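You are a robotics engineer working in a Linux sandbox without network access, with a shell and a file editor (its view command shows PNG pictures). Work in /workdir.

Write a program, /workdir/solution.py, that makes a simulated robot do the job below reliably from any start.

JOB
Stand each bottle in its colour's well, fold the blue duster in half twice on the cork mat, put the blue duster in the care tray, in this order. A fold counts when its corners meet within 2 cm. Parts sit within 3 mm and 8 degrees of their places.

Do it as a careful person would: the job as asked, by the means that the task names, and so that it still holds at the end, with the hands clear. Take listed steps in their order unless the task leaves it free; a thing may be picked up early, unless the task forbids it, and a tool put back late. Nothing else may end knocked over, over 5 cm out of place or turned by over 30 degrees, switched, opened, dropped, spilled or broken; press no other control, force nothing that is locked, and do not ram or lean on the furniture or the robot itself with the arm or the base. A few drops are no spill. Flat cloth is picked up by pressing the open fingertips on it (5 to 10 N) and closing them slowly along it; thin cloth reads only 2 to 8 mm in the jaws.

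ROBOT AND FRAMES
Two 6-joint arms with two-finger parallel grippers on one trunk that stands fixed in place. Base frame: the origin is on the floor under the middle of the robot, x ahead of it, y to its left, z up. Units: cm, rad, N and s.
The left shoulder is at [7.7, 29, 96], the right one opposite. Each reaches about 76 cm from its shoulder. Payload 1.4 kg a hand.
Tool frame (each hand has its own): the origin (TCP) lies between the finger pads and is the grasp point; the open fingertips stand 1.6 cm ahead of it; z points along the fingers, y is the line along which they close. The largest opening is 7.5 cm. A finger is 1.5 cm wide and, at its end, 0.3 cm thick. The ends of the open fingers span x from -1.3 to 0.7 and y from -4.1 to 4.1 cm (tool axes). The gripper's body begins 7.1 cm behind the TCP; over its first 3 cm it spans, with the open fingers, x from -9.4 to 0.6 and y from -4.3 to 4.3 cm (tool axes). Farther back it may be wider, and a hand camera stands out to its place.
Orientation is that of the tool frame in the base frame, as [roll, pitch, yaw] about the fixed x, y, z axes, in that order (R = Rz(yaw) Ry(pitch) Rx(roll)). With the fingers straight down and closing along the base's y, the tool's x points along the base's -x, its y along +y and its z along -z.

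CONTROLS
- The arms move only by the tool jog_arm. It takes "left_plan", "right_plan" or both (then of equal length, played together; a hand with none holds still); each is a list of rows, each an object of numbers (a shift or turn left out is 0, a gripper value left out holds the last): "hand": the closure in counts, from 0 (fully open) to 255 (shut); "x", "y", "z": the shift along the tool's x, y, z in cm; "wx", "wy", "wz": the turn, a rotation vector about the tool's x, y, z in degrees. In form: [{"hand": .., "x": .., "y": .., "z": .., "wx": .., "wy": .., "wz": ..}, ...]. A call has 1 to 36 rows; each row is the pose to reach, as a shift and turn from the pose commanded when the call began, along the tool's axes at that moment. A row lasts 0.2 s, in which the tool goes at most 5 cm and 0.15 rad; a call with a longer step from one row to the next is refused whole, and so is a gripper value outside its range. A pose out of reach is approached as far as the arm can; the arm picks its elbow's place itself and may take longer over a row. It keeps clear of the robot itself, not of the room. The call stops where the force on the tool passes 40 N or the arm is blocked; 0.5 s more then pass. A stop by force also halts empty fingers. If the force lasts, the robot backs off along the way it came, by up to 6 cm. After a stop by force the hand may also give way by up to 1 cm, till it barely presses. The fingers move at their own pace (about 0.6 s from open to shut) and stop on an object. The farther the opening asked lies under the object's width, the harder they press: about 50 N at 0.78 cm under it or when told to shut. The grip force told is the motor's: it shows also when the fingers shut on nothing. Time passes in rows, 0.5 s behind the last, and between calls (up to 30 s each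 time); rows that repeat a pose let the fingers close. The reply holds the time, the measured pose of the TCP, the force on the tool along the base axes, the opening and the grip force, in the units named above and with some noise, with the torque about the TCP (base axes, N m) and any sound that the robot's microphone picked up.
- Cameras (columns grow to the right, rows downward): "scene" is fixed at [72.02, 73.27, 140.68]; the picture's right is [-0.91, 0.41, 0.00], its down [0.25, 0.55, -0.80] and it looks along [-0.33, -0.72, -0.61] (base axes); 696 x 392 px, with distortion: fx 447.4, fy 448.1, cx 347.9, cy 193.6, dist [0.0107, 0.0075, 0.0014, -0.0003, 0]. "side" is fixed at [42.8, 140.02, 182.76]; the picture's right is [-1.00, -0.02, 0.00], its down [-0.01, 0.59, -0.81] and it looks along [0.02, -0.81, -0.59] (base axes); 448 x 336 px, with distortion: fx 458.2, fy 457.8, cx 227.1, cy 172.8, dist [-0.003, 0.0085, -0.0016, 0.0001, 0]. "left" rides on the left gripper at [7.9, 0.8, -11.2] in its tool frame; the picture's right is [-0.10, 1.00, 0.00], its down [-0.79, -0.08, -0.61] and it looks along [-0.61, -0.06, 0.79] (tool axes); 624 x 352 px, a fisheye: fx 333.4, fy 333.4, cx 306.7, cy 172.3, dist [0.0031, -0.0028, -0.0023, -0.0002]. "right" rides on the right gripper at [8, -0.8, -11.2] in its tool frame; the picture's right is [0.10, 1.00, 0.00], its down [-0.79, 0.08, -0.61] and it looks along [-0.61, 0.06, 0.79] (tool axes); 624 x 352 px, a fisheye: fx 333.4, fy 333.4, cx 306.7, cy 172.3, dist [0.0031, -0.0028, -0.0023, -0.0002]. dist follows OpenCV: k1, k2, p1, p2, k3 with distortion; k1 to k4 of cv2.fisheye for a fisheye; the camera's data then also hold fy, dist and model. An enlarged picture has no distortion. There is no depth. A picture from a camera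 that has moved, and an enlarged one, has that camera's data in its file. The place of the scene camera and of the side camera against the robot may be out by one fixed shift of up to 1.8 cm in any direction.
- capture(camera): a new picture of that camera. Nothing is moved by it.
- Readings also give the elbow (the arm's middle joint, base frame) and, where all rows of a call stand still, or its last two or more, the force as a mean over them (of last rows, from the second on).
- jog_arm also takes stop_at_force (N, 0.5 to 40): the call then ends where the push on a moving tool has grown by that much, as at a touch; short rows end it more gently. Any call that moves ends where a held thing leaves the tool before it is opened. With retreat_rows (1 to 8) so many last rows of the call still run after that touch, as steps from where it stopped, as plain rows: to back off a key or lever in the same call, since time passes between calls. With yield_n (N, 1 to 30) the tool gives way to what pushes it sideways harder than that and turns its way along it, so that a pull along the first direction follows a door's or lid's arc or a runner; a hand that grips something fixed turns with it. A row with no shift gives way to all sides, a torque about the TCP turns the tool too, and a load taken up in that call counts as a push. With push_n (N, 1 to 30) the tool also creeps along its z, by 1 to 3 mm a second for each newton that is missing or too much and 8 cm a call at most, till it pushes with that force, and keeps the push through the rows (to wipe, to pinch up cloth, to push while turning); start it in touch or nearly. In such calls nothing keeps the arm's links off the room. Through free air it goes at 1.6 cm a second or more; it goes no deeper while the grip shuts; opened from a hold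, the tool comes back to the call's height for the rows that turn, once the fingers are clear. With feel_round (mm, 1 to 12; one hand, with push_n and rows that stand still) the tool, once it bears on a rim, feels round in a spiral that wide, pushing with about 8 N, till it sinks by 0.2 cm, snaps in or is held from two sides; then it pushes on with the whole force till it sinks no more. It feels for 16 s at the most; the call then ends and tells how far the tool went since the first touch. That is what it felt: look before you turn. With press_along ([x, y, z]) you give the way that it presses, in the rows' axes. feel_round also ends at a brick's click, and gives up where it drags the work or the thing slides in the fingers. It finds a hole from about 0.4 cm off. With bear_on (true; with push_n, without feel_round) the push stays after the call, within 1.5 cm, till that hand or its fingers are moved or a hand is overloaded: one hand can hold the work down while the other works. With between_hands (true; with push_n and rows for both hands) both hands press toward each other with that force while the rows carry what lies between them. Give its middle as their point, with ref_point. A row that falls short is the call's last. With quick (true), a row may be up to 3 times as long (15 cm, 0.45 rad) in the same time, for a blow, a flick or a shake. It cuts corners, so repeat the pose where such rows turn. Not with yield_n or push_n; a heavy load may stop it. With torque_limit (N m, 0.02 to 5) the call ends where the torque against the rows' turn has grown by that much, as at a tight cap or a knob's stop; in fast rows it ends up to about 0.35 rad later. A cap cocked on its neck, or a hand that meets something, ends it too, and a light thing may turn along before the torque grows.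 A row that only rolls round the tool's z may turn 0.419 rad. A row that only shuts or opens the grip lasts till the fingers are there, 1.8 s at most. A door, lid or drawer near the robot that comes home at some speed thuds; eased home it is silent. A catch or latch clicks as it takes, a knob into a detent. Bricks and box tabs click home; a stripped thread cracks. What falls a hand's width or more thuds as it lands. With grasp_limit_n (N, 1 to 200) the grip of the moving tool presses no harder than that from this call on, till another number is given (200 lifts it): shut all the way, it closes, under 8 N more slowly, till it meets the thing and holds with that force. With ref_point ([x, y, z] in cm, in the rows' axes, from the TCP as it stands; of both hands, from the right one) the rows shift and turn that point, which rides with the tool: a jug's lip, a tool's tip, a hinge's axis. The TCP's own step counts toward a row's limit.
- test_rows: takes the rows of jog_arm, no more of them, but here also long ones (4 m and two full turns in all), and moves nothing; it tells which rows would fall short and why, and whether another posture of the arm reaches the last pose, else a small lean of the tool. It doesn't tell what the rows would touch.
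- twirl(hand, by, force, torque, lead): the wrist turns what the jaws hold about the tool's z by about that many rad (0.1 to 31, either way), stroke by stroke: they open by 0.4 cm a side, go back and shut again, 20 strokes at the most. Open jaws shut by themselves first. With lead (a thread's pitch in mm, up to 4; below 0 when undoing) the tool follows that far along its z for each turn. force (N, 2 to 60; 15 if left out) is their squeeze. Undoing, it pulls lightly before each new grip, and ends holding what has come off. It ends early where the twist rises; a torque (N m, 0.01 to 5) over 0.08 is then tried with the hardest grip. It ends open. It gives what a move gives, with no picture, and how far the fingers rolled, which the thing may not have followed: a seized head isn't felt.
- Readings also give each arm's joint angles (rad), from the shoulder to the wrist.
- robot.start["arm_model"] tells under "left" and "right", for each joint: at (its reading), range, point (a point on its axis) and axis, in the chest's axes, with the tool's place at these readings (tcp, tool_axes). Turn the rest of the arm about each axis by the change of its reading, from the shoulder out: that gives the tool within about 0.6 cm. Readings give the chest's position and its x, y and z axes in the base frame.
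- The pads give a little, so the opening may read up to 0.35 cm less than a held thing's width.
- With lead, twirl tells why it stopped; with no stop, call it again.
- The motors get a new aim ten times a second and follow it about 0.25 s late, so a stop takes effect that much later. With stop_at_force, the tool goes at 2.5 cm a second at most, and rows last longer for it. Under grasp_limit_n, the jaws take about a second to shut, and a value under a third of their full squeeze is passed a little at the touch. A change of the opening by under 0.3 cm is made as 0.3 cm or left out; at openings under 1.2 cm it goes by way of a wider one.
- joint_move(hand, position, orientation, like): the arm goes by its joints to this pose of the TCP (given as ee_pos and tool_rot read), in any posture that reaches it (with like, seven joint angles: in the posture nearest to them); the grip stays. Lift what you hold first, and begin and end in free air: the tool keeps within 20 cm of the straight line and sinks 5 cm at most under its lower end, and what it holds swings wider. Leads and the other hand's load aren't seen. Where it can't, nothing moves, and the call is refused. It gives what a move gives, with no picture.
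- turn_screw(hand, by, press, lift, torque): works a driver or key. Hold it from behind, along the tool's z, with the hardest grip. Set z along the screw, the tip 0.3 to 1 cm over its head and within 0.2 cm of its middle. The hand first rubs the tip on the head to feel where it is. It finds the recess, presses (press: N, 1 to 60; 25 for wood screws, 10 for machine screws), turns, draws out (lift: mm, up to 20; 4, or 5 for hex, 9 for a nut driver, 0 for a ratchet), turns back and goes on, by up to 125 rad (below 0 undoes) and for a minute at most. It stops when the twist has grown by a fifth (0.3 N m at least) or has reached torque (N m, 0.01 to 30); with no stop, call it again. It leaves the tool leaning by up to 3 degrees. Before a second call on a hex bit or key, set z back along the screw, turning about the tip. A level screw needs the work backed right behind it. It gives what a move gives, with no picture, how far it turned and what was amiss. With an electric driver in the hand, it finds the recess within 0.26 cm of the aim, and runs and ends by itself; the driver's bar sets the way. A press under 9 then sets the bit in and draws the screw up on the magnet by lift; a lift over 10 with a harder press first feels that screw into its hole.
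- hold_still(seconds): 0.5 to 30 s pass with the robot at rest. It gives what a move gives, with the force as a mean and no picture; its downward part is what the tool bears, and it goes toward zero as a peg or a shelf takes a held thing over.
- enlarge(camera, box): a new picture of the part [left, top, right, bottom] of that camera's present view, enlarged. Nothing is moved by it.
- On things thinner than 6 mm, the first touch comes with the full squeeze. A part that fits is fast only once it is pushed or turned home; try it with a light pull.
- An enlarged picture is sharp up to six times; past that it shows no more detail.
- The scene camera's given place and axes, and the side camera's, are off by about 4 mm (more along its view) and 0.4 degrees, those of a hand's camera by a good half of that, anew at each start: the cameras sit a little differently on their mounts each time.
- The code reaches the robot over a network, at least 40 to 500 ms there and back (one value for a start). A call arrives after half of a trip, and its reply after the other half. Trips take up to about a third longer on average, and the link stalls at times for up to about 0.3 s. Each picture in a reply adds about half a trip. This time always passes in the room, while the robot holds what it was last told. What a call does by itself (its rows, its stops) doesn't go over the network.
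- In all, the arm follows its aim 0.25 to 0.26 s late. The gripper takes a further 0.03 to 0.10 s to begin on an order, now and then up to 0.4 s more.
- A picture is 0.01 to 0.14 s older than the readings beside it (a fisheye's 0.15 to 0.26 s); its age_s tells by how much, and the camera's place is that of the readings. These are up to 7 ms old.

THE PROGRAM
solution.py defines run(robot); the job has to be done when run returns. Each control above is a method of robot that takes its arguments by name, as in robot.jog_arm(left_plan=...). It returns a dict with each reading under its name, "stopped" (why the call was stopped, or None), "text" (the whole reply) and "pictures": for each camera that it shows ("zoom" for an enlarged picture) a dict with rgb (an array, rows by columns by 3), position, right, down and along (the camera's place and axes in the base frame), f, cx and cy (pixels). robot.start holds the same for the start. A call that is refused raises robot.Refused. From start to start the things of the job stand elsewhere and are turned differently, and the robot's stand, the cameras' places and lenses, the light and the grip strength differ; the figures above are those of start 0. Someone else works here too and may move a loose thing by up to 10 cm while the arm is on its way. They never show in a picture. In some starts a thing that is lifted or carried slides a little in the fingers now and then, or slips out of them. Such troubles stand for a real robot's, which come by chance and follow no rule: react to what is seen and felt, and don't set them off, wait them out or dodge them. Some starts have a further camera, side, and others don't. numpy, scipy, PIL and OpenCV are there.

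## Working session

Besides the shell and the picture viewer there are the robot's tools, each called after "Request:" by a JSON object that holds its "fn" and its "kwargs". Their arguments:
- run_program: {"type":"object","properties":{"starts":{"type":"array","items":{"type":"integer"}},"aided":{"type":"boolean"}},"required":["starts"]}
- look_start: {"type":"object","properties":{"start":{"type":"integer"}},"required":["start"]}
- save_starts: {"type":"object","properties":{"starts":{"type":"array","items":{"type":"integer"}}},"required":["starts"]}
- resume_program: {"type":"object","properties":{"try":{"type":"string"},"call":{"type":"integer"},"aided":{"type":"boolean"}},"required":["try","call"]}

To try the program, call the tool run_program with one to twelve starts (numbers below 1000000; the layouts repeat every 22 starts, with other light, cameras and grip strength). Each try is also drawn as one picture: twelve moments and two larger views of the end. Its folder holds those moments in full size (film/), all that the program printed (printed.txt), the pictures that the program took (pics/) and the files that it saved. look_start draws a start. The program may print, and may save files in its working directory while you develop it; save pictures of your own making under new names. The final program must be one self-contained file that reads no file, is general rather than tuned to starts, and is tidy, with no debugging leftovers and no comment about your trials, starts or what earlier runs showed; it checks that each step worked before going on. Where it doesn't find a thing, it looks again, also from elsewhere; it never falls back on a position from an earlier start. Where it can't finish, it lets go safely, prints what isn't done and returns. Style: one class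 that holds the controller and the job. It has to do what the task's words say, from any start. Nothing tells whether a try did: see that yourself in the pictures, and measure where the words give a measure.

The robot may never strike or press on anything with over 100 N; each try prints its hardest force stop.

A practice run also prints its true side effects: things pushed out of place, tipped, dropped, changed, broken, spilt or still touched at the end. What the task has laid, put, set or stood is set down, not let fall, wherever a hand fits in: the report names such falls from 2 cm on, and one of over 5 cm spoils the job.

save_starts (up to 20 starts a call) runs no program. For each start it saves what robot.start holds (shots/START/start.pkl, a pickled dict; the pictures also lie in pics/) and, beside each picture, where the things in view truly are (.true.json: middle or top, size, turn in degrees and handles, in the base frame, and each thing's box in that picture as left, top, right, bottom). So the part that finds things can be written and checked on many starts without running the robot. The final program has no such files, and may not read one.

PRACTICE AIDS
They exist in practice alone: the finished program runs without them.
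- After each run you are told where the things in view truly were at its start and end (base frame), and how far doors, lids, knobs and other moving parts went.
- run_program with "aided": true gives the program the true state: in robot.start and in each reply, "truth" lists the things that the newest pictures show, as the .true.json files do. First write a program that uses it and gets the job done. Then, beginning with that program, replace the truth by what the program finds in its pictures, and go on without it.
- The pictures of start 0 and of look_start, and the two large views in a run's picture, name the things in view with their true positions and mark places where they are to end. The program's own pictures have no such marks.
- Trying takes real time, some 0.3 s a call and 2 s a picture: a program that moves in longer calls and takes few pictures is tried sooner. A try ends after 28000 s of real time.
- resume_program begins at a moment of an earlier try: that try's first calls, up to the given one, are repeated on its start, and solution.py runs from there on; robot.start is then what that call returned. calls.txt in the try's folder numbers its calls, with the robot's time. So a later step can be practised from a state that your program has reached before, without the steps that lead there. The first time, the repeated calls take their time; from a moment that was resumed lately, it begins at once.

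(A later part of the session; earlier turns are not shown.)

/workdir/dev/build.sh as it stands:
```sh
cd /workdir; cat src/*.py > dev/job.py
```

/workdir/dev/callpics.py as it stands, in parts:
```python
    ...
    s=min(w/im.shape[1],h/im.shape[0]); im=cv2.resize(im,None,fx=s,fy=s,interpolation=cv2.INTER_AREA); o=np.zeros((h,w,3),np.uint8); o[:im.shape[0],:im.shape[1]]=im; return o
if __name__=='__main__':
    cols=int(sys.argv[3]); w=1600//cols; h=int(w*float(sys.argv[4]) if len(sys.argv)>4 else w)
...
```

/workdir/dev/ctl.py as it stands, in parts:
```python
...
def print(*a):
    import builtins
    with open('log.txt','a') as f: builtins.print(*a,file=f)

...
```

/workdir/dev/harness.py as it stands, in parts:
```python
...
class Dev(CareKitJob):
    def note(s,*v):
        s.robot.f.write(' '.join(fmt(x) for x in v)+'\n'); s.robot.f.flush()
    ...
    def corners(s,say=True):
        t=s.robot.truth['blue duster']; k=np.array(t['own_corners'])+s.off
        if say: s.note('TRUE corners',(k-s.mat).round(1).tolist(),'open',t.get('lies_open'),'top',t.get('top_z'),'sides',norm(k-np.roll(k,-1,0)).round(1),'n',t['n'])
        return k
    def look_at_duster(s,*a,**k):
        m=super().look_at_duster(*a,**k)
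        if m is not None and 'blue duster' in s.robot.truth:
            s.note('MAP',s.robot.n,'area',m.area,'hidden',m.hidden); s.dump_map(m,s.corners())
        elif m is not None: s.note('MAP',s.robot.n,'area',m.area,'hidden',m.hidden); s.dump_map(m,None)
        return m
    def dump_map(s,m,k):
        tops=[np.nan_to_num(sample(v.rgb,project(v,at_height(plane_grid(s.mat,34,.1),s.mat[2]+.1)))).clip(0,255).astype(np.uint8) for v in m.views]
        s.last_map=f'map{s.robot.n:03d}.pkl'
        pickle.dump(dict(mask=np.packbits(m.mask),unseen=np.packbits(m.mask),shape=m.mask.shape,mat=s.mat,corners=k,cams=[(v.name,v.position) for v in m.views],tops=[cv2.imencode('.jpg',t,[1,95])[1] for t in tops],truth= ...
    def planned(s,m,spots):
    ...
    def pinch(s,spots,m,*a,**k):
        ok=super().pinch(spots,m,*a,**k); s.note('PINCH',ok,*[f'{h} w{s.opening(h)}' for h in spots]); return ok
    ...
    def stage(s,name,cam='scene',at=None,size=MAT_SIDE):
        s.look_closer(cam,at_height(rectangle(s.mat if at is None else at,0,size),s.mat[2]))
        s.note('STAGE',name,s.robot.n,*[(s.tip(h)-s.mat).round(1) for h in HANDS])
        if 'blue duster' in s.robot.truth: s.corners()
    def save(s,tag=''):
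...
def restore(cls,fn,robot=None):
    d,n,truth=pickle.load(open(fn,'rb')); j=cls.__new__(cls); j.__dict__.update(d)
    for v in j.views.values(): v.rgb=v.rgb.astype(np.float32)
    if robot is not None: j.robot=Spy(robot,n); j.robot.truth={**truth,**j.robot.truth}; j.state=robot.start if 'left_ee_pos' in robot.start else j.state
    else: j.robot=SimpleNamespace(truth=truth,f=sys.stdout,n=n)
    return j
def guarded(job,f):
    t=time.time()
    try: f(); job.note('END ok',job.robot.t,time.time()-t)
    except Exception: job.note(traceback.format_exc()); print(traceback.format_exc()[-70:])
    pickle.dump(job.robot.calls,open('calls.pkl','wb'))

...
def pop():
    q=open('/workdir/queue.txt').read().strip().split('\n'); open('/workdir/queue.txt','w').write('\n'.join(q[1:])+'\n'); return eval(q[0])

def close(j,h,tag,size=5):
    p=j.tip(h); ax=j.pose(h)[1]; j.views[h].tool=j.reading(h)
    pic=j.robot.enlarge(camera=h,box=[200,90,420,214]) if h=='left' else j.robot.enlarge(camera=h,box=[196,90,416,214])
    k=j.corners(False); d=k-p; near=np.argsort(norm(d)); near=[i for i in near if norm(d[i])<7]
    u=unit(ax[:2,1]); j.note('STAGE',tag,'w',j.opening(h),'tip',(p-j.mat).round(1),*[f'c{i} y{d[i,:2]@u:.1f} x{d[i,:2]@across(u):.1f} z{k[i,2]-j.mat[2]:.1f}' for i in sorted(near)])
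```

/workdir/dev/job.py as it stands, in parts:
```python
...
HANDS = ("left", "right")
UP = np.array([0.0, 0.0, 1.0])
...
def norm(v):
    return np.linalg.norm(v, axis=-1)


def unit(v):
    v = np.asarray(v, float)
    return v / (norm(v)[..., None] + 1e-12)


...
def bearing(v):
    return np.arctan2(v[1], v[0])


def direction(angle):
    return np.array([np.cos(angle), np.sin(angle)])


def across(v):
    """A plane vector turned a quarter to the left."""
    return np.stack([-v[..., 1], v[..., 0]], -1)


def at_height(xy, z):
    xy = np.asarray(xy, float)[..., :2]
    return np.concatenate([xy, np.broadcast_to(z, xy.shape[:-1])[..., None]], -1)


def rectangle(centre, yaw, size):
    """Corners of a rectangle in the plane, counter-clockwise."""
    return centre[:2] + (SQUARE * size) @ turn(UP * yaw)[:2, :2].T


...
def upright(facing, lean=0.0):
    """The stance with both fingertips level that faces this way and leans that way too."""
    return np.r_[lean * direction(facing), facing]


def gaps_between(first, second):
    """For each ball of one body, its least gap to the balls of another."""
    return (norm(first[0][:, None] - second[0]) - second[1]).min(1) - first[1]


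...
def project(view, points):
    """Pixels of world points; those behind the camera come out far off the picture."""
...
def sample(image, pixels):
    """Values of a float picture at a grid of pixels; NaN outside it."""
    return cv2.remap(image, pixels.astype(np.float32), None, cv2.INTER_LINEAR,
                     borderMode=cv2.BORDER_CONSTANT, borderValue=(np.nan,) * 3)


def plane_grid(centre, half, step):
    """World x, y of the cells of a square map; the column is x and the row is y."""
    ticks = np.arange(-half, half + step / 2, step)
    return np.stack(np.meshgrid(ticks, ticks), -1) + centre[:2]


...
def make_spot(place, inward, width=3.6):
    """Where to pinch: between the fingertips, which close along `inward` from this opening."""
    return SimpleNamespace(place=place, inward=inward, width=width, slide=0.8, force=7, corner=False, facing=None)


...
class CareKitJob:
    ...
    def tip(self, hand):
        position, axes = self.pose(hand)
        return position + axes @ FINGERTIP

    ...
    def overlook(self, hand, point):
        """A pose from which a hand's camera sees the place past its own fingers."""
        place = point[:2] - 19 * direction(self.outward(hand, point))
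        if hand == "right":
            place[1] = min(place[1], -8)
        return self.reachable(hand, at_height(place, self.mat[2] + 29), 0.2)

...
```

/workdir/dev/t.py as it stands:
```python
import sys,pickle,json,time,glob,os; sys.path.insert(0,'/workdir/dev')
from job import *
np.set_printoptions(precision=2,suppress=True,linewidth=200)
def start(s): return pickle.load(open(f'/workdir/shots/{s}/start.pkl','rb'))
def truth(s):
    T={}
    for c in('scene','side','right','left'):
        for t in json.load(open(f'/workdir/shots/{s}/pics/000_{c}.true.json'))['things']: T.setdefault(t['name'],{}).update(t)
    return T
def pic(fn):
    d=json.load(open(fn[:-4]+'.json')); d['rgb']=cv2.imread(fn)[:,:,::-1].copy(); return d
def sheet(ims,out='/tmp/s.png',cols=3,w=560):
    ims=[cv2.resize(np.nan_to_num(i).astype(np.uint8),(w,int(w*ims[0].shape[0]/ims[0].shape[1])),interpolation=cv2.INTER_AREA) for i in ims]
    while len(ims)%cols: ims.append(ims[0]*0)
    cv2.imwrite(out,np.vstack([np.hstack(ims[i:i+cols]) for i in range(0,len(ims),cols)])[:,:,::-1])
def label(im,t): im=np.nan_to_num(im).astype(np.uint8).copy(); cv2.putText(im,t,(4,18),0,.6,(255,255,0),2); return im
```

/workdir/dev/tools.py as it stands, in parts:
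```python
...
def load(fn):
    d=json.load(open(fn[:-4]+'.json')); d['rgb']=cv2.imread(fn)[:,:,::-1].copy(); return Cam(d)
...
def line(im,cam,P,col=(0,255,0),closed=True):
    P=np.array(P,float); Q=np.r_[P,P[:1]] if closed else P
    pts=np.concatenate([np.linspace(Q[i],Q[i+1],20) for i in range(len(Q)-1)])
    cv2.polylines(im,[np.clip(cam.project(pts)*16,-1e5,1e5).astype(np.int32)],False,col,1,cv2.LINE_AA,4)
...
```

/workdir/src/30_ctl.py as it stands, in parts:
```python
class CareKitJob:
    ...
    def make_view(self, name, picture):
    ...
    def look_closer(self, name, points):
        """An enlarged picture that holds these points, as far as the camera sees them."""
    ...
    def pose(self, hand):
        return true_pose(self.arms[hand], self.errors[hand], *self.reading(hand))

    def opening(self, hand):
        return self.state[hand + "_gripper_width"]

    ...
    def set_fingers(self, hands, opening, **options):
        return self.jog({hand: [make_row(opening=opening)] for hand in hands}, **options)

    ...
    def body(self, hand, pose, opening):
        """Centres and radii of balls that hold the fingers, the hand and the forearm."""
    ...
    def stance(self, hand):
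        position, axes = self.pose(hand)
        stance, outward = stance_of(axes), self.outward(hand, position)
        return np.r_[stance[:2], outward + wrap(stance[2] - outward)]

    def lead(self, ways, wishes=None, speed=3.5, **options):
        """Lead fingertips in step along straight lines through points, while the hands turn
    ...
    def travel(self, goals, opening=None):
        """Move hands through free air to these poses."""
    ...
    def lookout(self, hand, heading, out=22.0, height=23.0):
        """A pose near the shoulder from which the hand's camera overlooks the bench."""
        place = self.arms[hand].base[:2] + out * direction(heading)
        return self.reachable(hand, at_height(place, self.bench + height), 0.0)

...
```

```bash
cd /workdir; ls runs | tr '\n' ' '; cat dev/exp.py; ls runs/035_start4; cat runs/035_start4/solution.py 2>/dev/null | head -80; cat start0/pics/000_scene.true.json | head -100
```

```text
003_start0 004_start0 004_start22 005_start0 005_start2 005_start3 005_start6 006_start2 006_start3 006_start6 007_start3 008_start0 008_start2 009_start0 009_start2 010_start0 010_start2 011_start0 011_start11 011_start2 011_start5 012_start2 013_start5 014_start2 015_start2 016_start1 016_start10 016_start15 016_start19 016_start3 016_start4 016_start7 016_start8 017_start0 018_start1 018_start12 018_start13 018_start14 018_start15 018_start20 018_start21 018_start3 018_start4 018_start9 019_start4 020_start4 021_start4 022_start4 023_start4 024_start4 025_start4 026_start4 027_start4 028_start4 029_start4 030_start4 031_start4 032_start4 033_start4 034_start4 035_start4 036_start4 037_start4 038_start4 from t import *
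import re
from callpics import fit
rows=[];
for r in sys.argv[1].split(','):
    d=glob.glob(f'/workdir/runs/{r}*')[0]; print('==',d[-11:])
    for l in open(d+'/log.txt'):
        if re.match('VARIANT|GRIP|HUNG|STAGE|TRUE|EXP',l): print(l.strip()[:170])
        elif 'STOP' in l or 'SHORT' in l: print(l.split()[0],l[max(l.find('STOP'),l.find('SHORT')):][:110].strip())
    fs=[f for f in sorted(glob.glob(d+'/pics/*.png'),key=lambda f:int(os.path.basename(f).split('_')[0])) if not os.path.basename(f).startswith('000')]
    rows.append([(d[-11:-7],f) for f in fs])
sel=None if sys.argv[2]=='all' else [int(k) for k in sys.argv[2].split(',')]; cols=int(sys.argv[3]) if len(sys.argv)>3 else len(sel); w=1600//cols
print([os.path.basename(f) for _,f in rows[0]])
sheet([label(fit(np.clip(pic(r[k][1])['rgb']*1.3,0,255).astype(np.uint8),w,int(w*.62)),r[k][0]) for r in rows for k in (sel or range(len(r)))],cols=cols,w=w)
calls.pkl
calls.txt
ck206.pkl
film
film.png
log.txt
map206.pkl
pics
printed.txt
solution.py
import sys; sys.path.insert(0,'/workdir/dev')
from harness import *
def gap(j,poses):
    (a,ra),(b,rb)=[j.body(h,poses[h],3) for h in HANDS]; return (norm(a[:,None]-b)-ra[:,None]-rb).min()
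def run(robot):
    v=pop(); j=restore(Dev,'/workdir/runs/'+v['ck'],robot); j.robot.n=v['n']; j.note('VARIANT',v)
    k=j.corners(False); order=np.argsort(k[:,1]); R,L=k[order[:2],:2].mean(0),k[order[2:],:2].mean(0); far=order[2:]
    n=unit(L-R); e=-across(n); a=v['a']; be=bearing(e); W=13.0; z0=j.mat[2]
    def G(): j.note('GRIP gap',gap(j,{h:j.pose(h) for h in HANDS}))
    def take(h,sp):
        j.travel({h:j.pinch_pose(h,sp,7)},sp.width)
        for z in (2,.9): j.move({h:[j.pinch_pose(h,sp,z)]},speed=2.5)
        j.press(h,sp); j.set_fingers([h],0)
    def f():
        u=unit(e+n); u2=direction(be+np.radians(v['lh']+90))
        sr=make_spot(R+a*e+a*n-u*2.5,u,5); sl=make_spot(R+W*e+3*n-u2*2.3,u2,4.6); sr.slide=sl.slide=1
        sr.heading=be-np.pi/4; sl.heading=be+np.radians(v['lh'])
        j.leans={'left':0,'right':0}; take('right',sr)
        j.leans={'left':0.3,'right':v['lean']}; hd={'left':sl.heading,'right':sr.heading}
        j.move({'right':[(j.pose('right')[0]+3*UP,j.pose('right')[1])]})
        j.lead({'right':[at_height(R+a*(e+n)*.8,z0+2)]},hd)
        take('left',sl); G(); j.note('GRIP',j.opening('left'),j.opening('right'))
        pr=at_height(R+a*(e+n)*.8,z0); pl=at_height(R+W*e+2.5*n,z0); N=at_height(n,0); E=at_height(e,0)
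        j.lead({'left':[pl+N+4.5*UP],'right':[pr+N+4.5*UP]},hd,speed=2); j.stage('lifted')
        if v['kind']=='D':
            for s,z,turned in ((5,8,.2),(12,11,.45),(19,8,.75),(22,4.5,1)):
                j.lead({'left':[pl+s*N+z*UP],'right':[pr+s*N+z*UP]},{'left':be+np.radians(v['lh'])*(1-turned),'right':be-np.pi/4+turned*np.pi/2},speed=2.5); G()
            hd={'left':be,'right':be+np.pi/4}
            j.stage('hover'); C=j.corners(False)[far,:2].mean(0)
            for z in (2.5,1.6):
                j.lead({'left':[at_height(C+W*e-2*n,z0+z)],'right':[at_height(C+v['b']*(e-n),z0+z)]},hd,speed=1.5)
        else:
            x0,y0=j.mat[0]-18,j.mat[1]-19; d=pl-pr; span=norm(d[:2])-0.3; hd={h:x-be for h,x in hd.items()}
            def go(pts,speed):
                ps=[np.array([x0+a,y0+s,z0+z]) for s,z in pts]; j.lead({'right':ps,'left':[p+[span,0,0] for p in ps]},hd,speed=speed); G()
            go([(6,16),(2,26),(-3,31)],3.5); j.stage('hung')
            go([(5,26),(17,10),(23,6)],3.5); j.stage('drawn')
            go([(19,10),(14,10.5),(9,8),(5,4.5)],2.5); j.stage('hover'); C=j.corners(False)[far,:2].mean(0)
            for z in (2.5,1.6):
                p=at_height(C+v['b'],z0+z); j.lead({'left':[p+[span,0,0]],'right':[p]},hd,speed=1.5)
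        j.stage('placed')
        j.set_fingers(['left'],5.5); j.lead({'left':[j.tip('left')+8*UP]},hd); j.travel({'left':j.overlook('left',j.mat)})
        j.leans=dict.fromkeys(HANDS,0.0)
        if v['kind']=='V':
            p=j.tip('right'); j.lead({'right':[p+UP]},hd); j.lead({'right':[at_height(C+v['b'],z0+1.6)]},hd); j.stage('upright')
        j.set_fingers(['right'],6); j.lead({'right':[j.tip('right')+7*UP]},hd)
        j.survey_duster(); k=j.corners(False); j.note('EXP',norm(k[:,None]-k).max()); j.save()
    guarded(j,f)cat: start0/pics/000_scene.true.json: No such file or directory
```

```bash
cd /workdir; sh dev/build.sh; cat > solution.py <<'E'
import sys; sys.path.insert(0,'/workdir/dev')
from harness import *
def run(robot):
    v=pop(); j=restore(Dev,'/workdir/runs/'+v['ck'],robot); j.robot.n=v['n']; j.note('VARIANT',v)
    k=j.corners(False); order=np.argsort(k[:,1]); R,L=k[order[:2],:2].mean(0),k[order[2:],:2].mean(0); far=order[2:]
    n=unit(L-R); e=-across(n); a=v['a']; be=bearing(e); W=v['W']; z0=j.mat[2]
    def G(tag): j.note('GRIP',tag,'gap',gaps_between(*[j.body(h,j.pose(h),j.opening(h)) for h in HANDS]).min(),*[np.degrees(j.stance(h)).round() for h in HANDS])
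    def f():
        m=j.look_at_duster(())
        u=unit(e+n); lh=np.radians(v['lh']); u2=direction(be+lh+np.pi/2); w=5
        sr=make_spot(R+a*e+a*n-u*w/2,u,w); sl=make_spot(R+W*e+v['ln']*n-u2*w/2,u2,w); sr.slide=sl.slide=1
        sr.facing=be-np.pi/4; sl.facing=be+lh
        j.shift_seen=lambda *a: np.zeros(2)
        j.pinch({'right':sr},m,lift=1.5); close(j,'right','R held')
        j.pinch({'left':sl},m,lift=1.5,holding=['right']); G('both'); close(j,'left','L held')
        pr=at_height(R+a*(e+n)*.8,z0); pl=at_height(R+W*e+v['ln']*.8*n,z0); N=at_height(n,0); E=at_height(e,0)
        j.lead({'left':[pl+N+4.5*UP],'right':[pr+N+4.5*UP]},speed=2); j.stage('lifted'); G('lifted')
        ws={'left':upright(be-lh),'right':upright(be+np.pi/4)}
        way=((5,8),(12,11),(19,8),(22,4.5))
        j.lead({'left':[pl+s*N+z*UP for s,z in way],'right':[pr+s*N+z*UP for s,z in way]},ws,speed=2.5); G('hover')
        j.stage('hover'); C=j.corners(False)[far,:2].mean(0); b=v['b']
        for z in (3,2.2):
            j.lead({'left':[at_height(C+W*e-v['ln']*.8*n,z0+z)],'right':[at_height(C+b*(e-n),z0+z)]},ws,speed=1.5)
        G('placed'); j.stage('placed'); close(j,'right','placed')
        j.set_fingers(['left'],6.5); j.lead({'left':[j.tip('left')+8*UP]}); j.travel({'left':j.overlook('left',j.mat)}); j.stage('left off')
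        for z in (2,2): j.lead({'right':[at_height(C+b*(e-n),z0+z)]},ws,speed=1.5)
        close(j,'right','before'); j.set_fingers(['right'],6.5); time.sleep(.4); close(j,'right','open'); j.lead({'right':[j.tip('right')+7*UP]})
        j.stage('done'); j.look_closer('left',at_height(rectangle(C+7*(e-n),0,22),z0)); j.corners(); k=j.corners(False); j.note('EXP',norm(k[:,None]-k).max()); j.save()
    guarded(j,f)
E
cat > queue.txt <<'E'
dict(ck='018_start4/ck153.pkl',n=175,a=2.6,W=11.5,lh=45,ln=2.6,b=2.0)
dict(ck='018_start4/ck153.pkl',n=175,a=2.6,W=12,lh=0,ln=3.4,b=2.0)
E
grep -n "TRUE\|STAGE" runs/020_start4/log.txt | tail -3; grep -h VARIANT runs/03[58]_start4/log.txt
```

```text
31:STAGE placed 172 [-17.    5.8   1.2] [-13.3 -20.6   1.5]
32:TRUE corners ((-15.50, -22.30, 0.10), (-14.30, -19.80, 1.50), (-17.20, 5.80, 1.50), (-19.70, 6.60, 0.10)) open 0.51 top 77.20 sides [ 3.1 25.8  3.  29.2] n 172
40:TRUE corners ((-15.60, -22.30, 0.10), (-15.60, -21.20, 0.30), (-19.10, 6.30, 1.40), (-19.70, 6.60, 0.10)) open 0.51 top 75.90 sides [ 1.1 27.7  1.5 29.2] n 178
VARIANT {ck: 018_start4/ck153.pkl, n: 175, kind: D, a: 2.30, b: 1.80, lean: 0.75, lh: -20}
VARIANT {ck: 018_start4/ck153.pkl, n: 175, a: 2.30, w: 5}
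```

Request:
{"fn": "resume_program", "kwargs": {"try": "020_start4", "call": 175, "aided": true}}

```text
start 4: the program ran to its end; ended at 340 s after 14 calls; force stops 0; side effects: ck cloth is still touched; picture: runs/039_start4/film.png
truly, at the start (base frame, cm): polish bottle middle [37.4, -1.9, 79.4], turned 148.0 degrees; fret oil bottle middle [57.1, -3.9, 79.4], turned -33.0 degrees; cleaner bottle middle [44.4, -4.2, 79.4], turned -89.0 degrees; blue duster middle [61.3, 23.6, 76.3], its own corners [[66.2, 26.1, 74.7], [57.7, 30.4, 74.4], [67.0, 19.7, 77.0], [62.8, 12.9, 74.4]], 22% lying open; cork mat top [58.0, 22.5, 74.3], turned -90.0 degrees; care tray top [49.0, -20.0, 74.6], turned -90.0 degrees; care tray middle [52.0, -20.0, 75.5], turned -90.0 degrees; red plug middle [47.0, 54.2, 74.6], turned 90.0 degrees; yellow plug middle [42.2, 55.2, 74.6], turned 90.0 degrees
truly, at the end (base frame, cm): polish bottle middle [63.6, -12.6, 80.0], turned 122.0 degrees; fret oil bottle middle [63.6, -20.0, 80.0], turned -14.0 degrees; cleaner bottle middle [63.6, -27.4, 80.0], turned -120.0 degrees; blue duster middle [47.1, 15.4, 74.7], its own corners [[44.3, 3.2, 76.4], [43.6, 4.0, 76.0], [38.9, 28.8, 75.5], [38.3, 29.1, 74.4]], 49% lying open; cork mat top [58.0, 22.5, 74.3], turned -90.0 degrees; care tray top [49.0, -20.0, 74.6], turned -90.0 degrees; care tray middle [52.0, -20.0, 75.5], turned -90.0 degrees
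refused"])
Refused: row 1 steps farther than a row can; nothing moved
```

Request:
{"fn": "resume_program", "kwargs": {"try": "020_start4", "call": 175, "aided": true}}

```text
start 4: the program ran to its end; ended at 373 s after 37 calls; force stops 0; side effects: none; picture: runs/040_start4/film.png
truly, at the start (base frame, cm): polish bottle middle [37.4, -1.9, 79.4], turned 148.0 degrees; fret oil bottle middle [57.1, -3.9, 79.4], turned -33.0 degrees; cleaner bottle middle [44.4, -4.2, 79.4], turned -89.0 degrees; blue duster middle [61.3, 23.6, 76.3], its own corners [[66.2, 26.1, 74.7], [57.7, 30.4, 74.4], [67.0, 19.7, 77.0], [62.8, 12.9, 74.4]], 22% lying open; cork mat top [58.0, 22.5, 74.3], turned -90.0 degrees; care tray top [49.0, -20.0, 74.6], turned -90.0 degrees; care tray middle [52.0, -20.0, 75.5], turned -90.0 degrees; red plug middle [47.0, 54.2, 74.6], turned 90.0 degrees; yellow plug middle [42.2, 55.2, 74.6], turned 90.0 degrees
truly, at the end (base frame, cm): polish bottle middle [63.6, -12.6, 80.0], turned 122.0 degrees; fret oil bottle middle [63.6, -20.0, 80.0], turned -14.0 degrees; cleaner bottle middle [63.6, -27.4, 80.0], turned -120.0 degrees; blue duster middle [46.3, 24.2, 75.0], its own corners [[42.0, 28.5, 79.0], [38.6, 30.6, 75.7], [39.8, 28.9, 74.8], [39.3, 28.7, 74.4]], 27% lying open; cork mat top [58.0, 22.5, 74.3], turned -90.0 degrees; care tray top [49.0, -20.0, 74.6], turned -90.0 degrees; red plug middle [47.0, 54.2, 74.6], turned 90.0 degrees; yellow plug middle [42.2, 55.2, 74.6], turned 90.0 degrees; white plug middle [56.6, 55.0, 74.6], turned 90.0 degrees; green plug middle [51.8, 57.6, 74.6], turned 90.0 degrees
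```

```bash
cd /workdir/dev; python3 exp.py 039,040 all 5
```

```text
== /039_start4
VARIANT {ck: 018_start4/ck153.pkl, n: 175, a: 2.60, W: 11.50, lh: 45, ln: 2.60, b: 2.00}
TRUE corners ((-15.60, -22.30, 0.10), (-15.60, -21.20, 0.30), (-19.10, 6.30, 1.40), (-19.70, 6.60, 0.10)) open 0.51 top 75.90 sides [ 1.1 27.7  1.5 29.2] n 177
STAGE R held w 0.26 tip [-13.5 -18.9   0.8] c0 y-0.3 x-0.7 z1.7 c1 y-0.2 x0.5 z1.6
#186 SHORT left (row 9: the arm would meet the other arm; short by 2.1 cm and 0.105 rad)
#187 SHORT left (row 1: the arm would meet the other arm; short by 0.6 cm and 0.017 rad)
#188 SHORT left (row 1: the arm would meet the other arm; short by 2.4 cm and 0.087 rad)
== /040_start4
VARIANT {ck: 018_start4/ck153.pkl, n: 175, a: 2.60, W: 12, lh: 0, ln: 3.40, b: 2.00}
TRUE corners ((-15.60, -22.30, 0.10), (-15.60, -21.20, 0.30), (-19.10, 6.30, 1.40), (-19.70, 6.60, 0.10)) open 0.51 top 75.90 sides [ 1.1 27.7  1.5 29.2] n 177
STAGE R held w 0.26 tip [-13.7 -18.9   0.8] c0 y-0.2 x-0.8 z1.8 c1 y-0.1 x0.4 z1.6
GRIP both gap 2.64 [13. -2. -7.] [ 10.  28. -56.]
STAGE L held w 0.24 tip [ -4.2 -17.6   1.1]
STAGE lifted 194 [ -4.4 -16.4   4.2] [-13.5 -18.2   4.7]
TRUE corners ((-13.30, -19.20, 5.60), (-13.90, -18.20, 5.60), (-18.10, 5.90, 1.10), (-18.70, 6.20, 0.10)) open 0.44 top 81.20 sides [ 1.2 24.9  1.2 26.5] n 194
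GRIP lifted gap 2.28 [ 9. -5. -7.] [  8.  13. -54.]
GRIP hover gap 2.29 [ -8. -11.   2.] [24. 31. 50.]
STAGE hover 196 [-7.3  4.5  4.9] [-16.3   2.    4.3]
TRUE corners ((-16.30, 1.60, 5.40), (-16.80, 1.00, 4.50), (-18.10, 6.30, 0.60), (-18.70, 6.20, 0.10)) open 0.23 top 81.60 sides [1.2 6.7 0.8 7.4] n 196
GRIP placed gap 2.39 [ -7. -13.   1.] [25. 35. 51.]
STAGE placed 199 [-6.3  5.3  2.1] [-16.    4.6   2.6]
TRUE corners ((-15.90, 3.90, 3.70), (-16.40, 3.40, 2.80), (-18.20, 6.40, 0.50), (-18.70, 6.20, 0.10)) open 0.22 top 79.60 sides [1.1 4.2 0.7 5.1] n 199
STAGE placed w 0.26 tip [-16.    4.6   2.6] c0 y-0.5 x0.4 z3.7 c1 y-0.4 x1.1 z2.8 c2 y2.8 x-0.1 z0.5 c3 y3.1 x0.4 z0.1
#203 SHORT left (row 8: the arm would meet the other arm; short by 1.7 cm and 0.017 rad)
STAGE left off 204 [-16.9   2.6  26.7] [-17.2   4.9   2.4]
TRUE corners ((-17.10, 4.30, 3.50), (-17.70, 3.80, 2.60), (-18.20, 6.40, 0.40), (-18.70, 6.20, 0.10)) open 0.22 top 79.40 sides [1.2 3.4 0.6 4.2] n 204
STAGE before w 0.26 tip [-16.4   4.8   2. ] c0 y0.2 x0.5 z3.1 c1 y0.2 x1.2 z2.2 c2 y2.3 x-0.4 z0.5 c3 y2.6 x0.1 z0.1
STAGE open w 6.55 tip [-16.4   4.1   1.4] c0 y1.0 x-1.9 z4.5 c1 y2.3 x-0.4 z2.8 c2 y2.8 x-0.8 z0.2 c3 y3.2 x-0.4 z0.1
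STAGE done 211 [-17.    2.7  26.7] [-16.1   3.9   8. ]
TRUE corners ((-16.00, 6.00, 4.70), (-19.40, 8.10, 1.40), (-18.20, 6.40, 0.50), (-18.70, 6.20, 0.10)) open 0.27 top 79.00 sides [5.2 2.3 0.7 5.3] n 211
TRUE corners ((-16.00, 6.00, 4.70), (-19.40, 8.10, 1.40), (-18.20, 6.40, 0.50), (-18.70, 6.20, 0.10)) open 0.27 top 79.00 sides [5.2 2.3 0.7 5.3] n 212
EXP 5.34
['214_zoom.png', '215_zoom.png', '222_zoom.png']
```

```bash
cd /workdir/dev; ls ../runs/040_start4/pics; python3 exp.py 040 all 4 >/dev/null
```

```text
214_zoom.json
214_zoom.png
215_zoom.json
215_zoom.png
222_zoom.json
222_zoom.png
231_zoom.json
231_zoom.png
233_zoom.json
233_zoom.png
236_zoom.json
236_zoom.png
239_zoom.json
239_zoom.png
240_zoom.json
240_zoom.png
244_zoom.json
244_zoom.png
247_zoom.json
247_zoom.png
249_zoom.json
249_zoom.png
251_zoom.json
251_zoom.png
252_zoom.json
252_zoom.png
```

View /tmp/s.png

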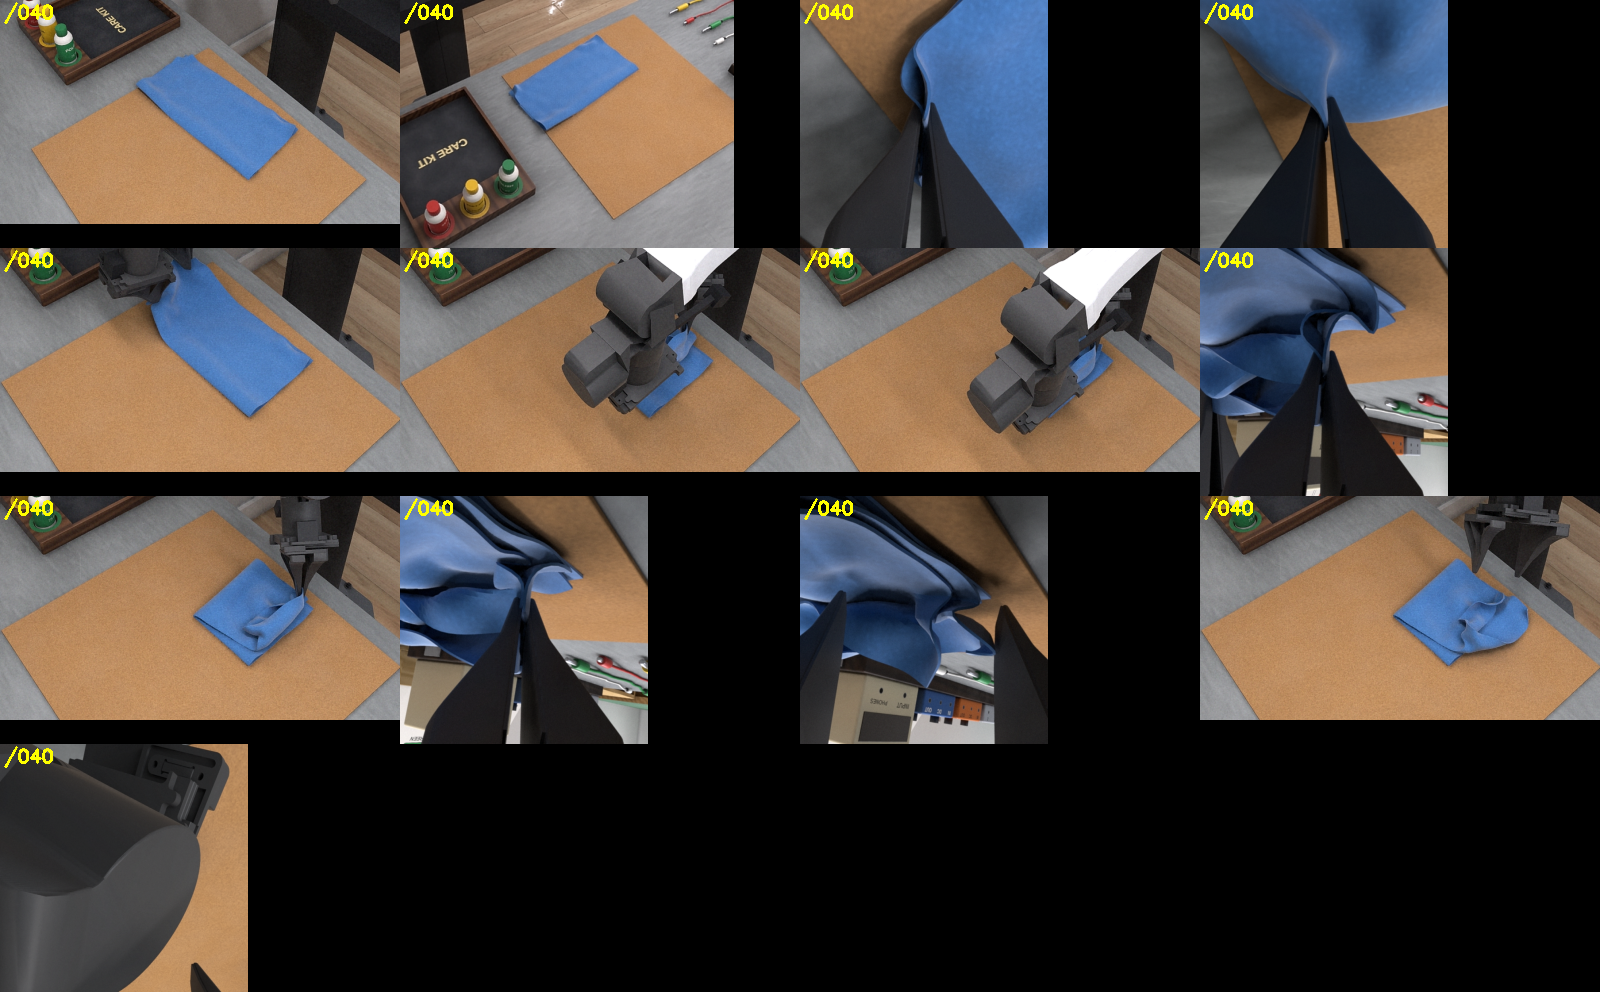

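```bash
cd /workdir/dev; python3 exp.py 040 7,8,9,10,11,4 3 >/dev/null; grep -A3 "#20[0-9]" ../runs/040_start4/log.txt | grep "^  #" | cut -c1-170
```

```text
  #200 enlarge right
  #201 t360.1 jog_arm n=1  l [53.07, 28.14, 78.12] F[-0.2, 0.1, 1.4] w6.48
  #202 t361.8 jog_arm n=4  l [53.04, 27.87, 85.59] F[-1.4, 0.0, 0.1] w6.48
  #203 t364.2 jog_arm n=8  l [40.98, 24.95, 102.86] F[1.1, 0.5, 0.9] w6.48 SHORT left (row 8: the arm would meet the other arm; short by 1.7 cm and 0.017 rad)
  #204 enlarge scene
  #205 t366.1 jog_arm n=2  r [40.33, 27.19, 78.57] F[0.2, -0.6, 1.7] w0.26
  #206 t367.4 jog_arm n=2  r [40.52, 27.07, 78.62] F[-0.7, 0.7, 1.7] w0.26
  #207 enlarge right
  #208 t369.3 jog_arm n=1  r [40.57, 26.46, 77.99] F[-0.3, -1.2, -0.3] w6.55
  #209 enlarge right
  #210 t371.6 jog_arm n=2  r [40.76, 26.21, 84.52] F[0.7, 2.1, -0.9] w6.55
  #211 enlarge scene
```

View /tmp/s.png

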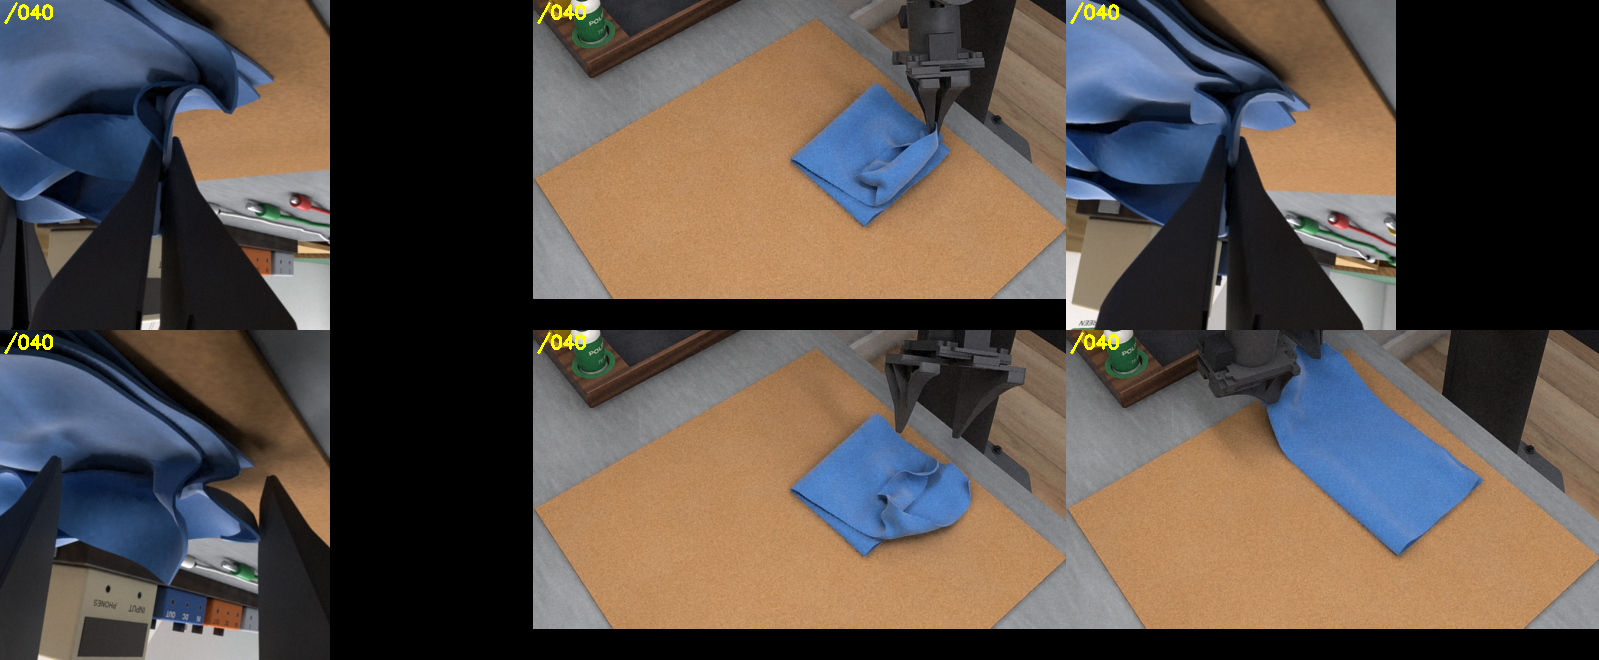

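```bash
cd /workdir/dev; cat t.py; cat > top.py <<'E'
# top.py run ck pics... : top views with a cm grid (x up, y left)
from t import *
from harness import *
def topview(j,f,centre,half=20,z=0.3,px=12):
    p=pic(f); name=p.get('camera') or 'scene'
    if 'side' in j.fixed and norm(np.array(p['position'])-j.views['side'].given[0])<1: name='side'
    elif norm(np.array(p['position'])-j.views['scene'].given[0])<1: name='scene'
    else: return None
    v=j.make_view(name,p); g=plane_grid(centre,half,1/px)
    im=np.nan_to_num(sample(v.rgb,project(v,at_height(g,j.mat[2]+z))))
    im=np.ascontiguousarray(np.clip(im*1.3,0,255).astype(np.uint8).transpose(1,0,2)[::-1,::-1])
    for k in range(-40,41,5):
        x=int((centre[0]+half-(j.mat[0]+k))*px); y=int((centre[1]+half-(j.mat[1]+k))*px)
        cv2.line(im,(0,x),(12,x),(255,255,0)); cv2.putText(im,str(k),(14,x+4),0,.4,(255,255,0)); cv2.line(im,(y,0),(y,12),(255,255,0)); cv2.putText(im,str(k),(y-8,26),0,.4,(255,255,0))
    return im
if __name__=='__main__':
    d=glob.glob(f'/workdir/runs/{sys.argv[1]}*')[0]; j=restore(Dev,'/workdir/runs/'+sys.argv[2])
    ims=[topview(j,glob.glob(f'{d}/pics/{n}_*.png')[0],j.mat[:2]+[-8,-6]) for n in sys.argv[3:]]
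    sheet(ims,cols=3,w=481)
E
python3 top.py 040 018_start4/ck153.pkl 214 233 236 239 244 251
```

```text
import sys,pickle,json,time,glob,os; sys.path.insert(0,'/workdir/dev')
from job import *
np.set_printoptions(precision=2,suppress=True,linewidth=200)
def start(s): return pickle.load(open(f'/workdir/shots/{s}/start.pkl','rb'))
def truth(s):
    T={}
    for c in('scene','side','right','left'):
        for t in json.load(open(f'/workdir/shots/{s}/pics/000_{c}.true.json'))['things']: T.setdefault(t['name'],{}).update(t)
    return T
def pic(fn):
    d=json.load(open(fn[:-4]+'.json')); d['rgb']=cv2.imread(fn)[:,:,::-1].copy(); return d
def sheet(ims,out='/tmp/s.png',cols=3,w=560):
    ims=[cv2.resize(np.nan_to_num(i).astype(np.uint8),(w,int(w*ims[0].shape[0]/ims[0].shape[1])),interpolation=cv2.INTER_AREA) for i in ims]
    while len(ims)%cols: ims.append(ims[0]*0)
    cv2.imwrite(out,np.vstack([np.hstack(ims[i:i+cols]) for i in range(0,len(ims),cols)])[:,:,::-1])
def label(im,t): im=np.nan_to_num(im).astype(np.uint8).copy(); cv2.putText(im,t,(4,18),0,.6,(255,255,0),2); return im
```

View /tmp/s.png

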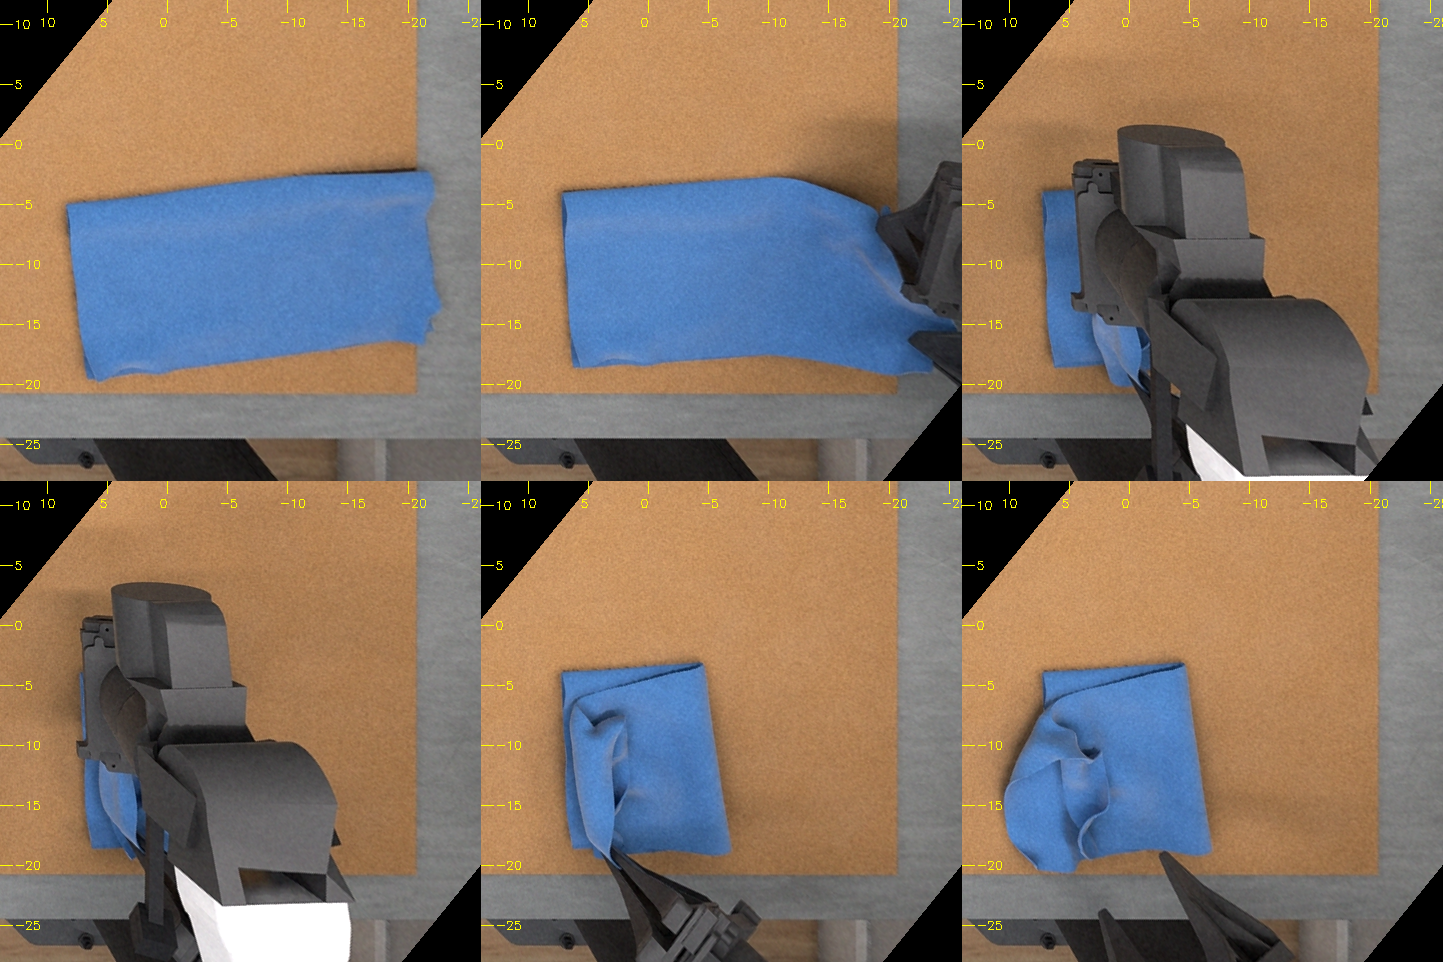

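```bash
cd /workdir/dev; python3 - <<'E'
from t import *
c=pickle.load(open('/workdir/runs/040_start4/calls.pkl','rb'))
for n,k,r in c[-3:]:
    for t in r.get('truth') or []:
        if 'duster' in t['name']: print(t)
print([ (n,'truth' in r, len(r.get('truth') or [])) for n,k,r in c[-12:]])
print(c[-3][2]['text'])
E
grep -n "#18[3-9]" ../runs/039_start4/log.txt | cut -c1-200; tail -12 ../runs/039_start4/log.txt
```

```text
{'name': 'blue duster', 'centre': [46.3, 24.2, 75.0], 'corners': [[37.9, 30.2, 74.6], [40.2, 16.4, 75.8], [54.9, 17.9, 74.5], [54.1, 29.8, 74.5]], 'top_z': 79.0, 'own_corners': [[42.0, 28.5, 79.0], [38.6, 30.6, 75.7], [39.8, 28.9, 74.8], [39.3, 28.7, 74.4]], 'lies_open': 0.27}
{'name': 'blue duster', 'centre': [46.3, 24.2, 75.0], 'corners': [[37.9, 30.2, 74.6], [40.2, 16.4, 75.8], [54.9, 17.9, 74.5], [54.1, 29.8, 74.5]], 'top_z': 79.0, 'own_corners': [[42.0, 28.5, 79.0], [38.6, 30.6, 75.7], [39.8, 28.9, 74.8], [39.3, 28.7, 74.4]], 'lies_open': 0.27}
{'name': 'blue duster', 'centre': [46.3, 24.2, 75.0], 'corners': [[37.9, 30.2, 74.6], [40.2, 16.4, 75.8], [54.9, 17.9, 74.5], [54.1, 29.8, 74.5]], 'top_z': 79.0, 'own_corners': [[42.0, 28.5, 79.0], [38.6, 30.6, 75.7], [39.8, 28.9, 74.8], [39.3, 28.7, 74.4]], 'lies_open': 0.27}
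[('jog_arm', True, 10), ('jog_arm', True, 10), ('jog_arm', True, 10), ('enlarge', True, 10), ('jog_arm', True, 10), ('jog_arm', True, 10), ('enlarge', True, 10), ('jog_arm', True, 10), ('enlarge', True, 10), ('jog_arm', True, 10), ('enlarge', True, 10), ('enlarge', True, 10)]
t: 371.6
left_ee_pos: [40.88, 24.99, 102.83]
left_tool_rot: [3.121, 0.209, 3.053]
left_contact_force: [1.3, -0.1, 0.2]
left_ft_torque: [0.02, 0.01, 0.02]
left_gripper_width: 6.48
left_grasp_force: 0.1
left_joint angles: [0.152, 0.314, 0.0, 1.251, 1.37, 1.604, 0.061]
left_elbow: [16.0, 28.51, 121.09]
right_ee_pos: [40.76, 26.21, 84.52]
right_tool_rot: [-2.799, 0.763, -1.903]
right_contact_force: [0.7, 2.1, -0.9]
right_ft_torque: [0.01, 0.0, 0.01]
right_gripper_width: 6.55
right_grasp_force: 0.1
right_joint angles: [1.082, 1.244, 0.0, 0.583, 0.518, 1.803, -0.117]
right_elbow: [18.7, -6.2, 104.5]
right joints allow a turn about the tool's z of: [0.349, -1.92]
chest position: [0.01, 0.02, 96.0]
chest axes: [[1.0, 0.0, 0.0], [0.0, 1.0, 0.0], [0.0, 0.0, 1.0]]
13:  #183 t332.5 jog_arm n=3  r [44.36, 3.82, 77.05] F[0.6, 1.3, 0.2] w0.26
16:  #184 enlarge right
18:  #185 t334.7 jog_arm n=2  r [43.87, 4.08, 77.32] F[1.8, 1.0, -0.4] w0.26
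19:  #186 t337.4 jog_arm n=18  l [45.06, 14.01, 97.93] F[-1.1, -0.4, -0.2] w4.97 SHORT left (row 9: the arm would meet the other arm; short by 2.1 cm and 0.105 rad)
20:  #187 t338.4 jog_arm n=10  l [45.8, 13.2, 96.38] F[0.0, -0.2, -0.7] w4.97 SHORT left (row 1: the arm would meet the other arm; short by 0.6 cm and 0.017 rad)
21:  #188 t339.5 jog_arm n=10  l [45.8, 13.2, 96.4] F[-0.5, 0.6, -1.1] w4.97 SHORT left (row 1: the arm would meet the other arm; short by 2.4 cm and 0.087 rad)
  File "/workdir/dev/job.py", line 694, in jog
    self.state = self.robot.jog_arm(**{h + "_plan": rows for h, rows in plans.items()}, **options)
                 ~~~~~~~~~~~~~~~~~~^^^^^^^^^^^^^^^^^^^^^^^^^^^^^^^^^^^^^^^^^^^^^^^^^^^^^^^^^^^^^^^
  File "/workdir/dev/harness.py", line 17, in call
    rep=getattr(s.r,name)(**k); s.see(rep); s.t=rep.get('t',s.t)
           ~~~~~~~~~~~~^^
Refused: row 1 steps farther than a row can; nothing moved
```

```bash
cd /workdir; cat > solution.py <<'E'
import sys; sys.path.insert(0,'/workdir/dev')
from harness import *
def run(robot):
    v=pop(); j=restore(Dev,'/workdir/runs/'+v['ck'],robot); j.robot.n=v['n']; j.note('VARIANT',v)
    k=j.corners(False); order=np.argsort(k[:,1]); R,L=k[order[:2],:2].mean(0),k[order[2:],:2].mean(0); far=order[2:]
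    n=unit(L-R); e=-across(n); a=v['a']; be=bearing(e); W=v['W']; z0=j.mat[2]
    def G(tag):
        t=j.robot.truth['blue duster']
        j.note('GRIP',tag,*[np.degrees(j.stance(h)).round() for h in HANDS],'outline',(np.array(t['corners'])+j.off-j.mat).round(1)[:,:2].tolist())
    def f():
        m=j.look_at_duster(())
        u=unit(e+n); lh=np.radians(v['lh']); u2=direction(be+lh+np.pi/2); w=5
        sr=make_spot(R+a*e+a*n-u*w/2,u,w); sl=make_spot(R+W*e+v['ln']*n-u2*w/2,u2,w); sr.slide=sl.slide=1
        sr.facing=be-np.pi/4; sl.facing=be+lh
        j.shift_seen=lambda *a: np.zeros(2)
        j.pinch({'right':sr},m,lift=1.5)
        j.pinch({'left':sl},m,lift=1.5,holding=['right']); close(j,'left','L held')
        N=at_height(n,0); E=at_height(e,0)
        w0={h:upright(j.stance(h)[2]) for h in HANDS}
        for i,(way,lean) in enumerate(v['ways']):
            C=j.corners(False)[far,:2].mean(0); P=at_height(C-28.7*n,z0)
            def go(way,ws): j.lead({'left':[P+(s+.5)*N+v['Wl']*E+z*UP for s,z in way],'right':[P+s*N+1.8*E+z*UP for s,z in way]},ws,speed=2.5)
            if i: go([(22,6),(14,11),(6,7),(1,3)],w0); C=j.corners(False)[far,:2].mean(0); P=at_height(C-28.7*n,z0)
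            go([(3,4)],w0); j.stage('lifted'); G('lifted')
            ws={'left':np.r_[-lean*n,be-lh],'right':upright(be+np.pi/4)}
            go(way,ws); j.stage('placed','side',at=C-7*n+7*e,size=26); G('placed'); close(j,'right','placed')
        j.set_fingers(['left'],6.5); j.lead({'left':[j.tip('left')+8*UP]}); j.travel({'left':j.lookout('left',0.1)}); j.stage('left off')
        j.set_fingers(['right'],6.5); time.sleep(.4); close(j,'right','open'); j.lead({'right':[j.tip('right')+7*UP]})
        j.stage('done'); G('done'); k=j.corners(False); j.note('EXP',norm(k[:,None]-k).max()); j.save()
    guarded(j,f)
E
cat > queue.txt <<'E'
dict(ck='018_start4/ck153.pkl',n=175,a=2.6,W=12,Wl=12.8,lh=0,ln=3.4,ways=[([(9,4),(16,3.5),(27,2.6)],.4),([(7,8),(13,9),(18,5),(20,2.8),(27,2.6)],.4),([(6,6),(12,7),(17,4.5),(21,3),(27,2.6)],.4)])
E
```

```text
(no output)
```

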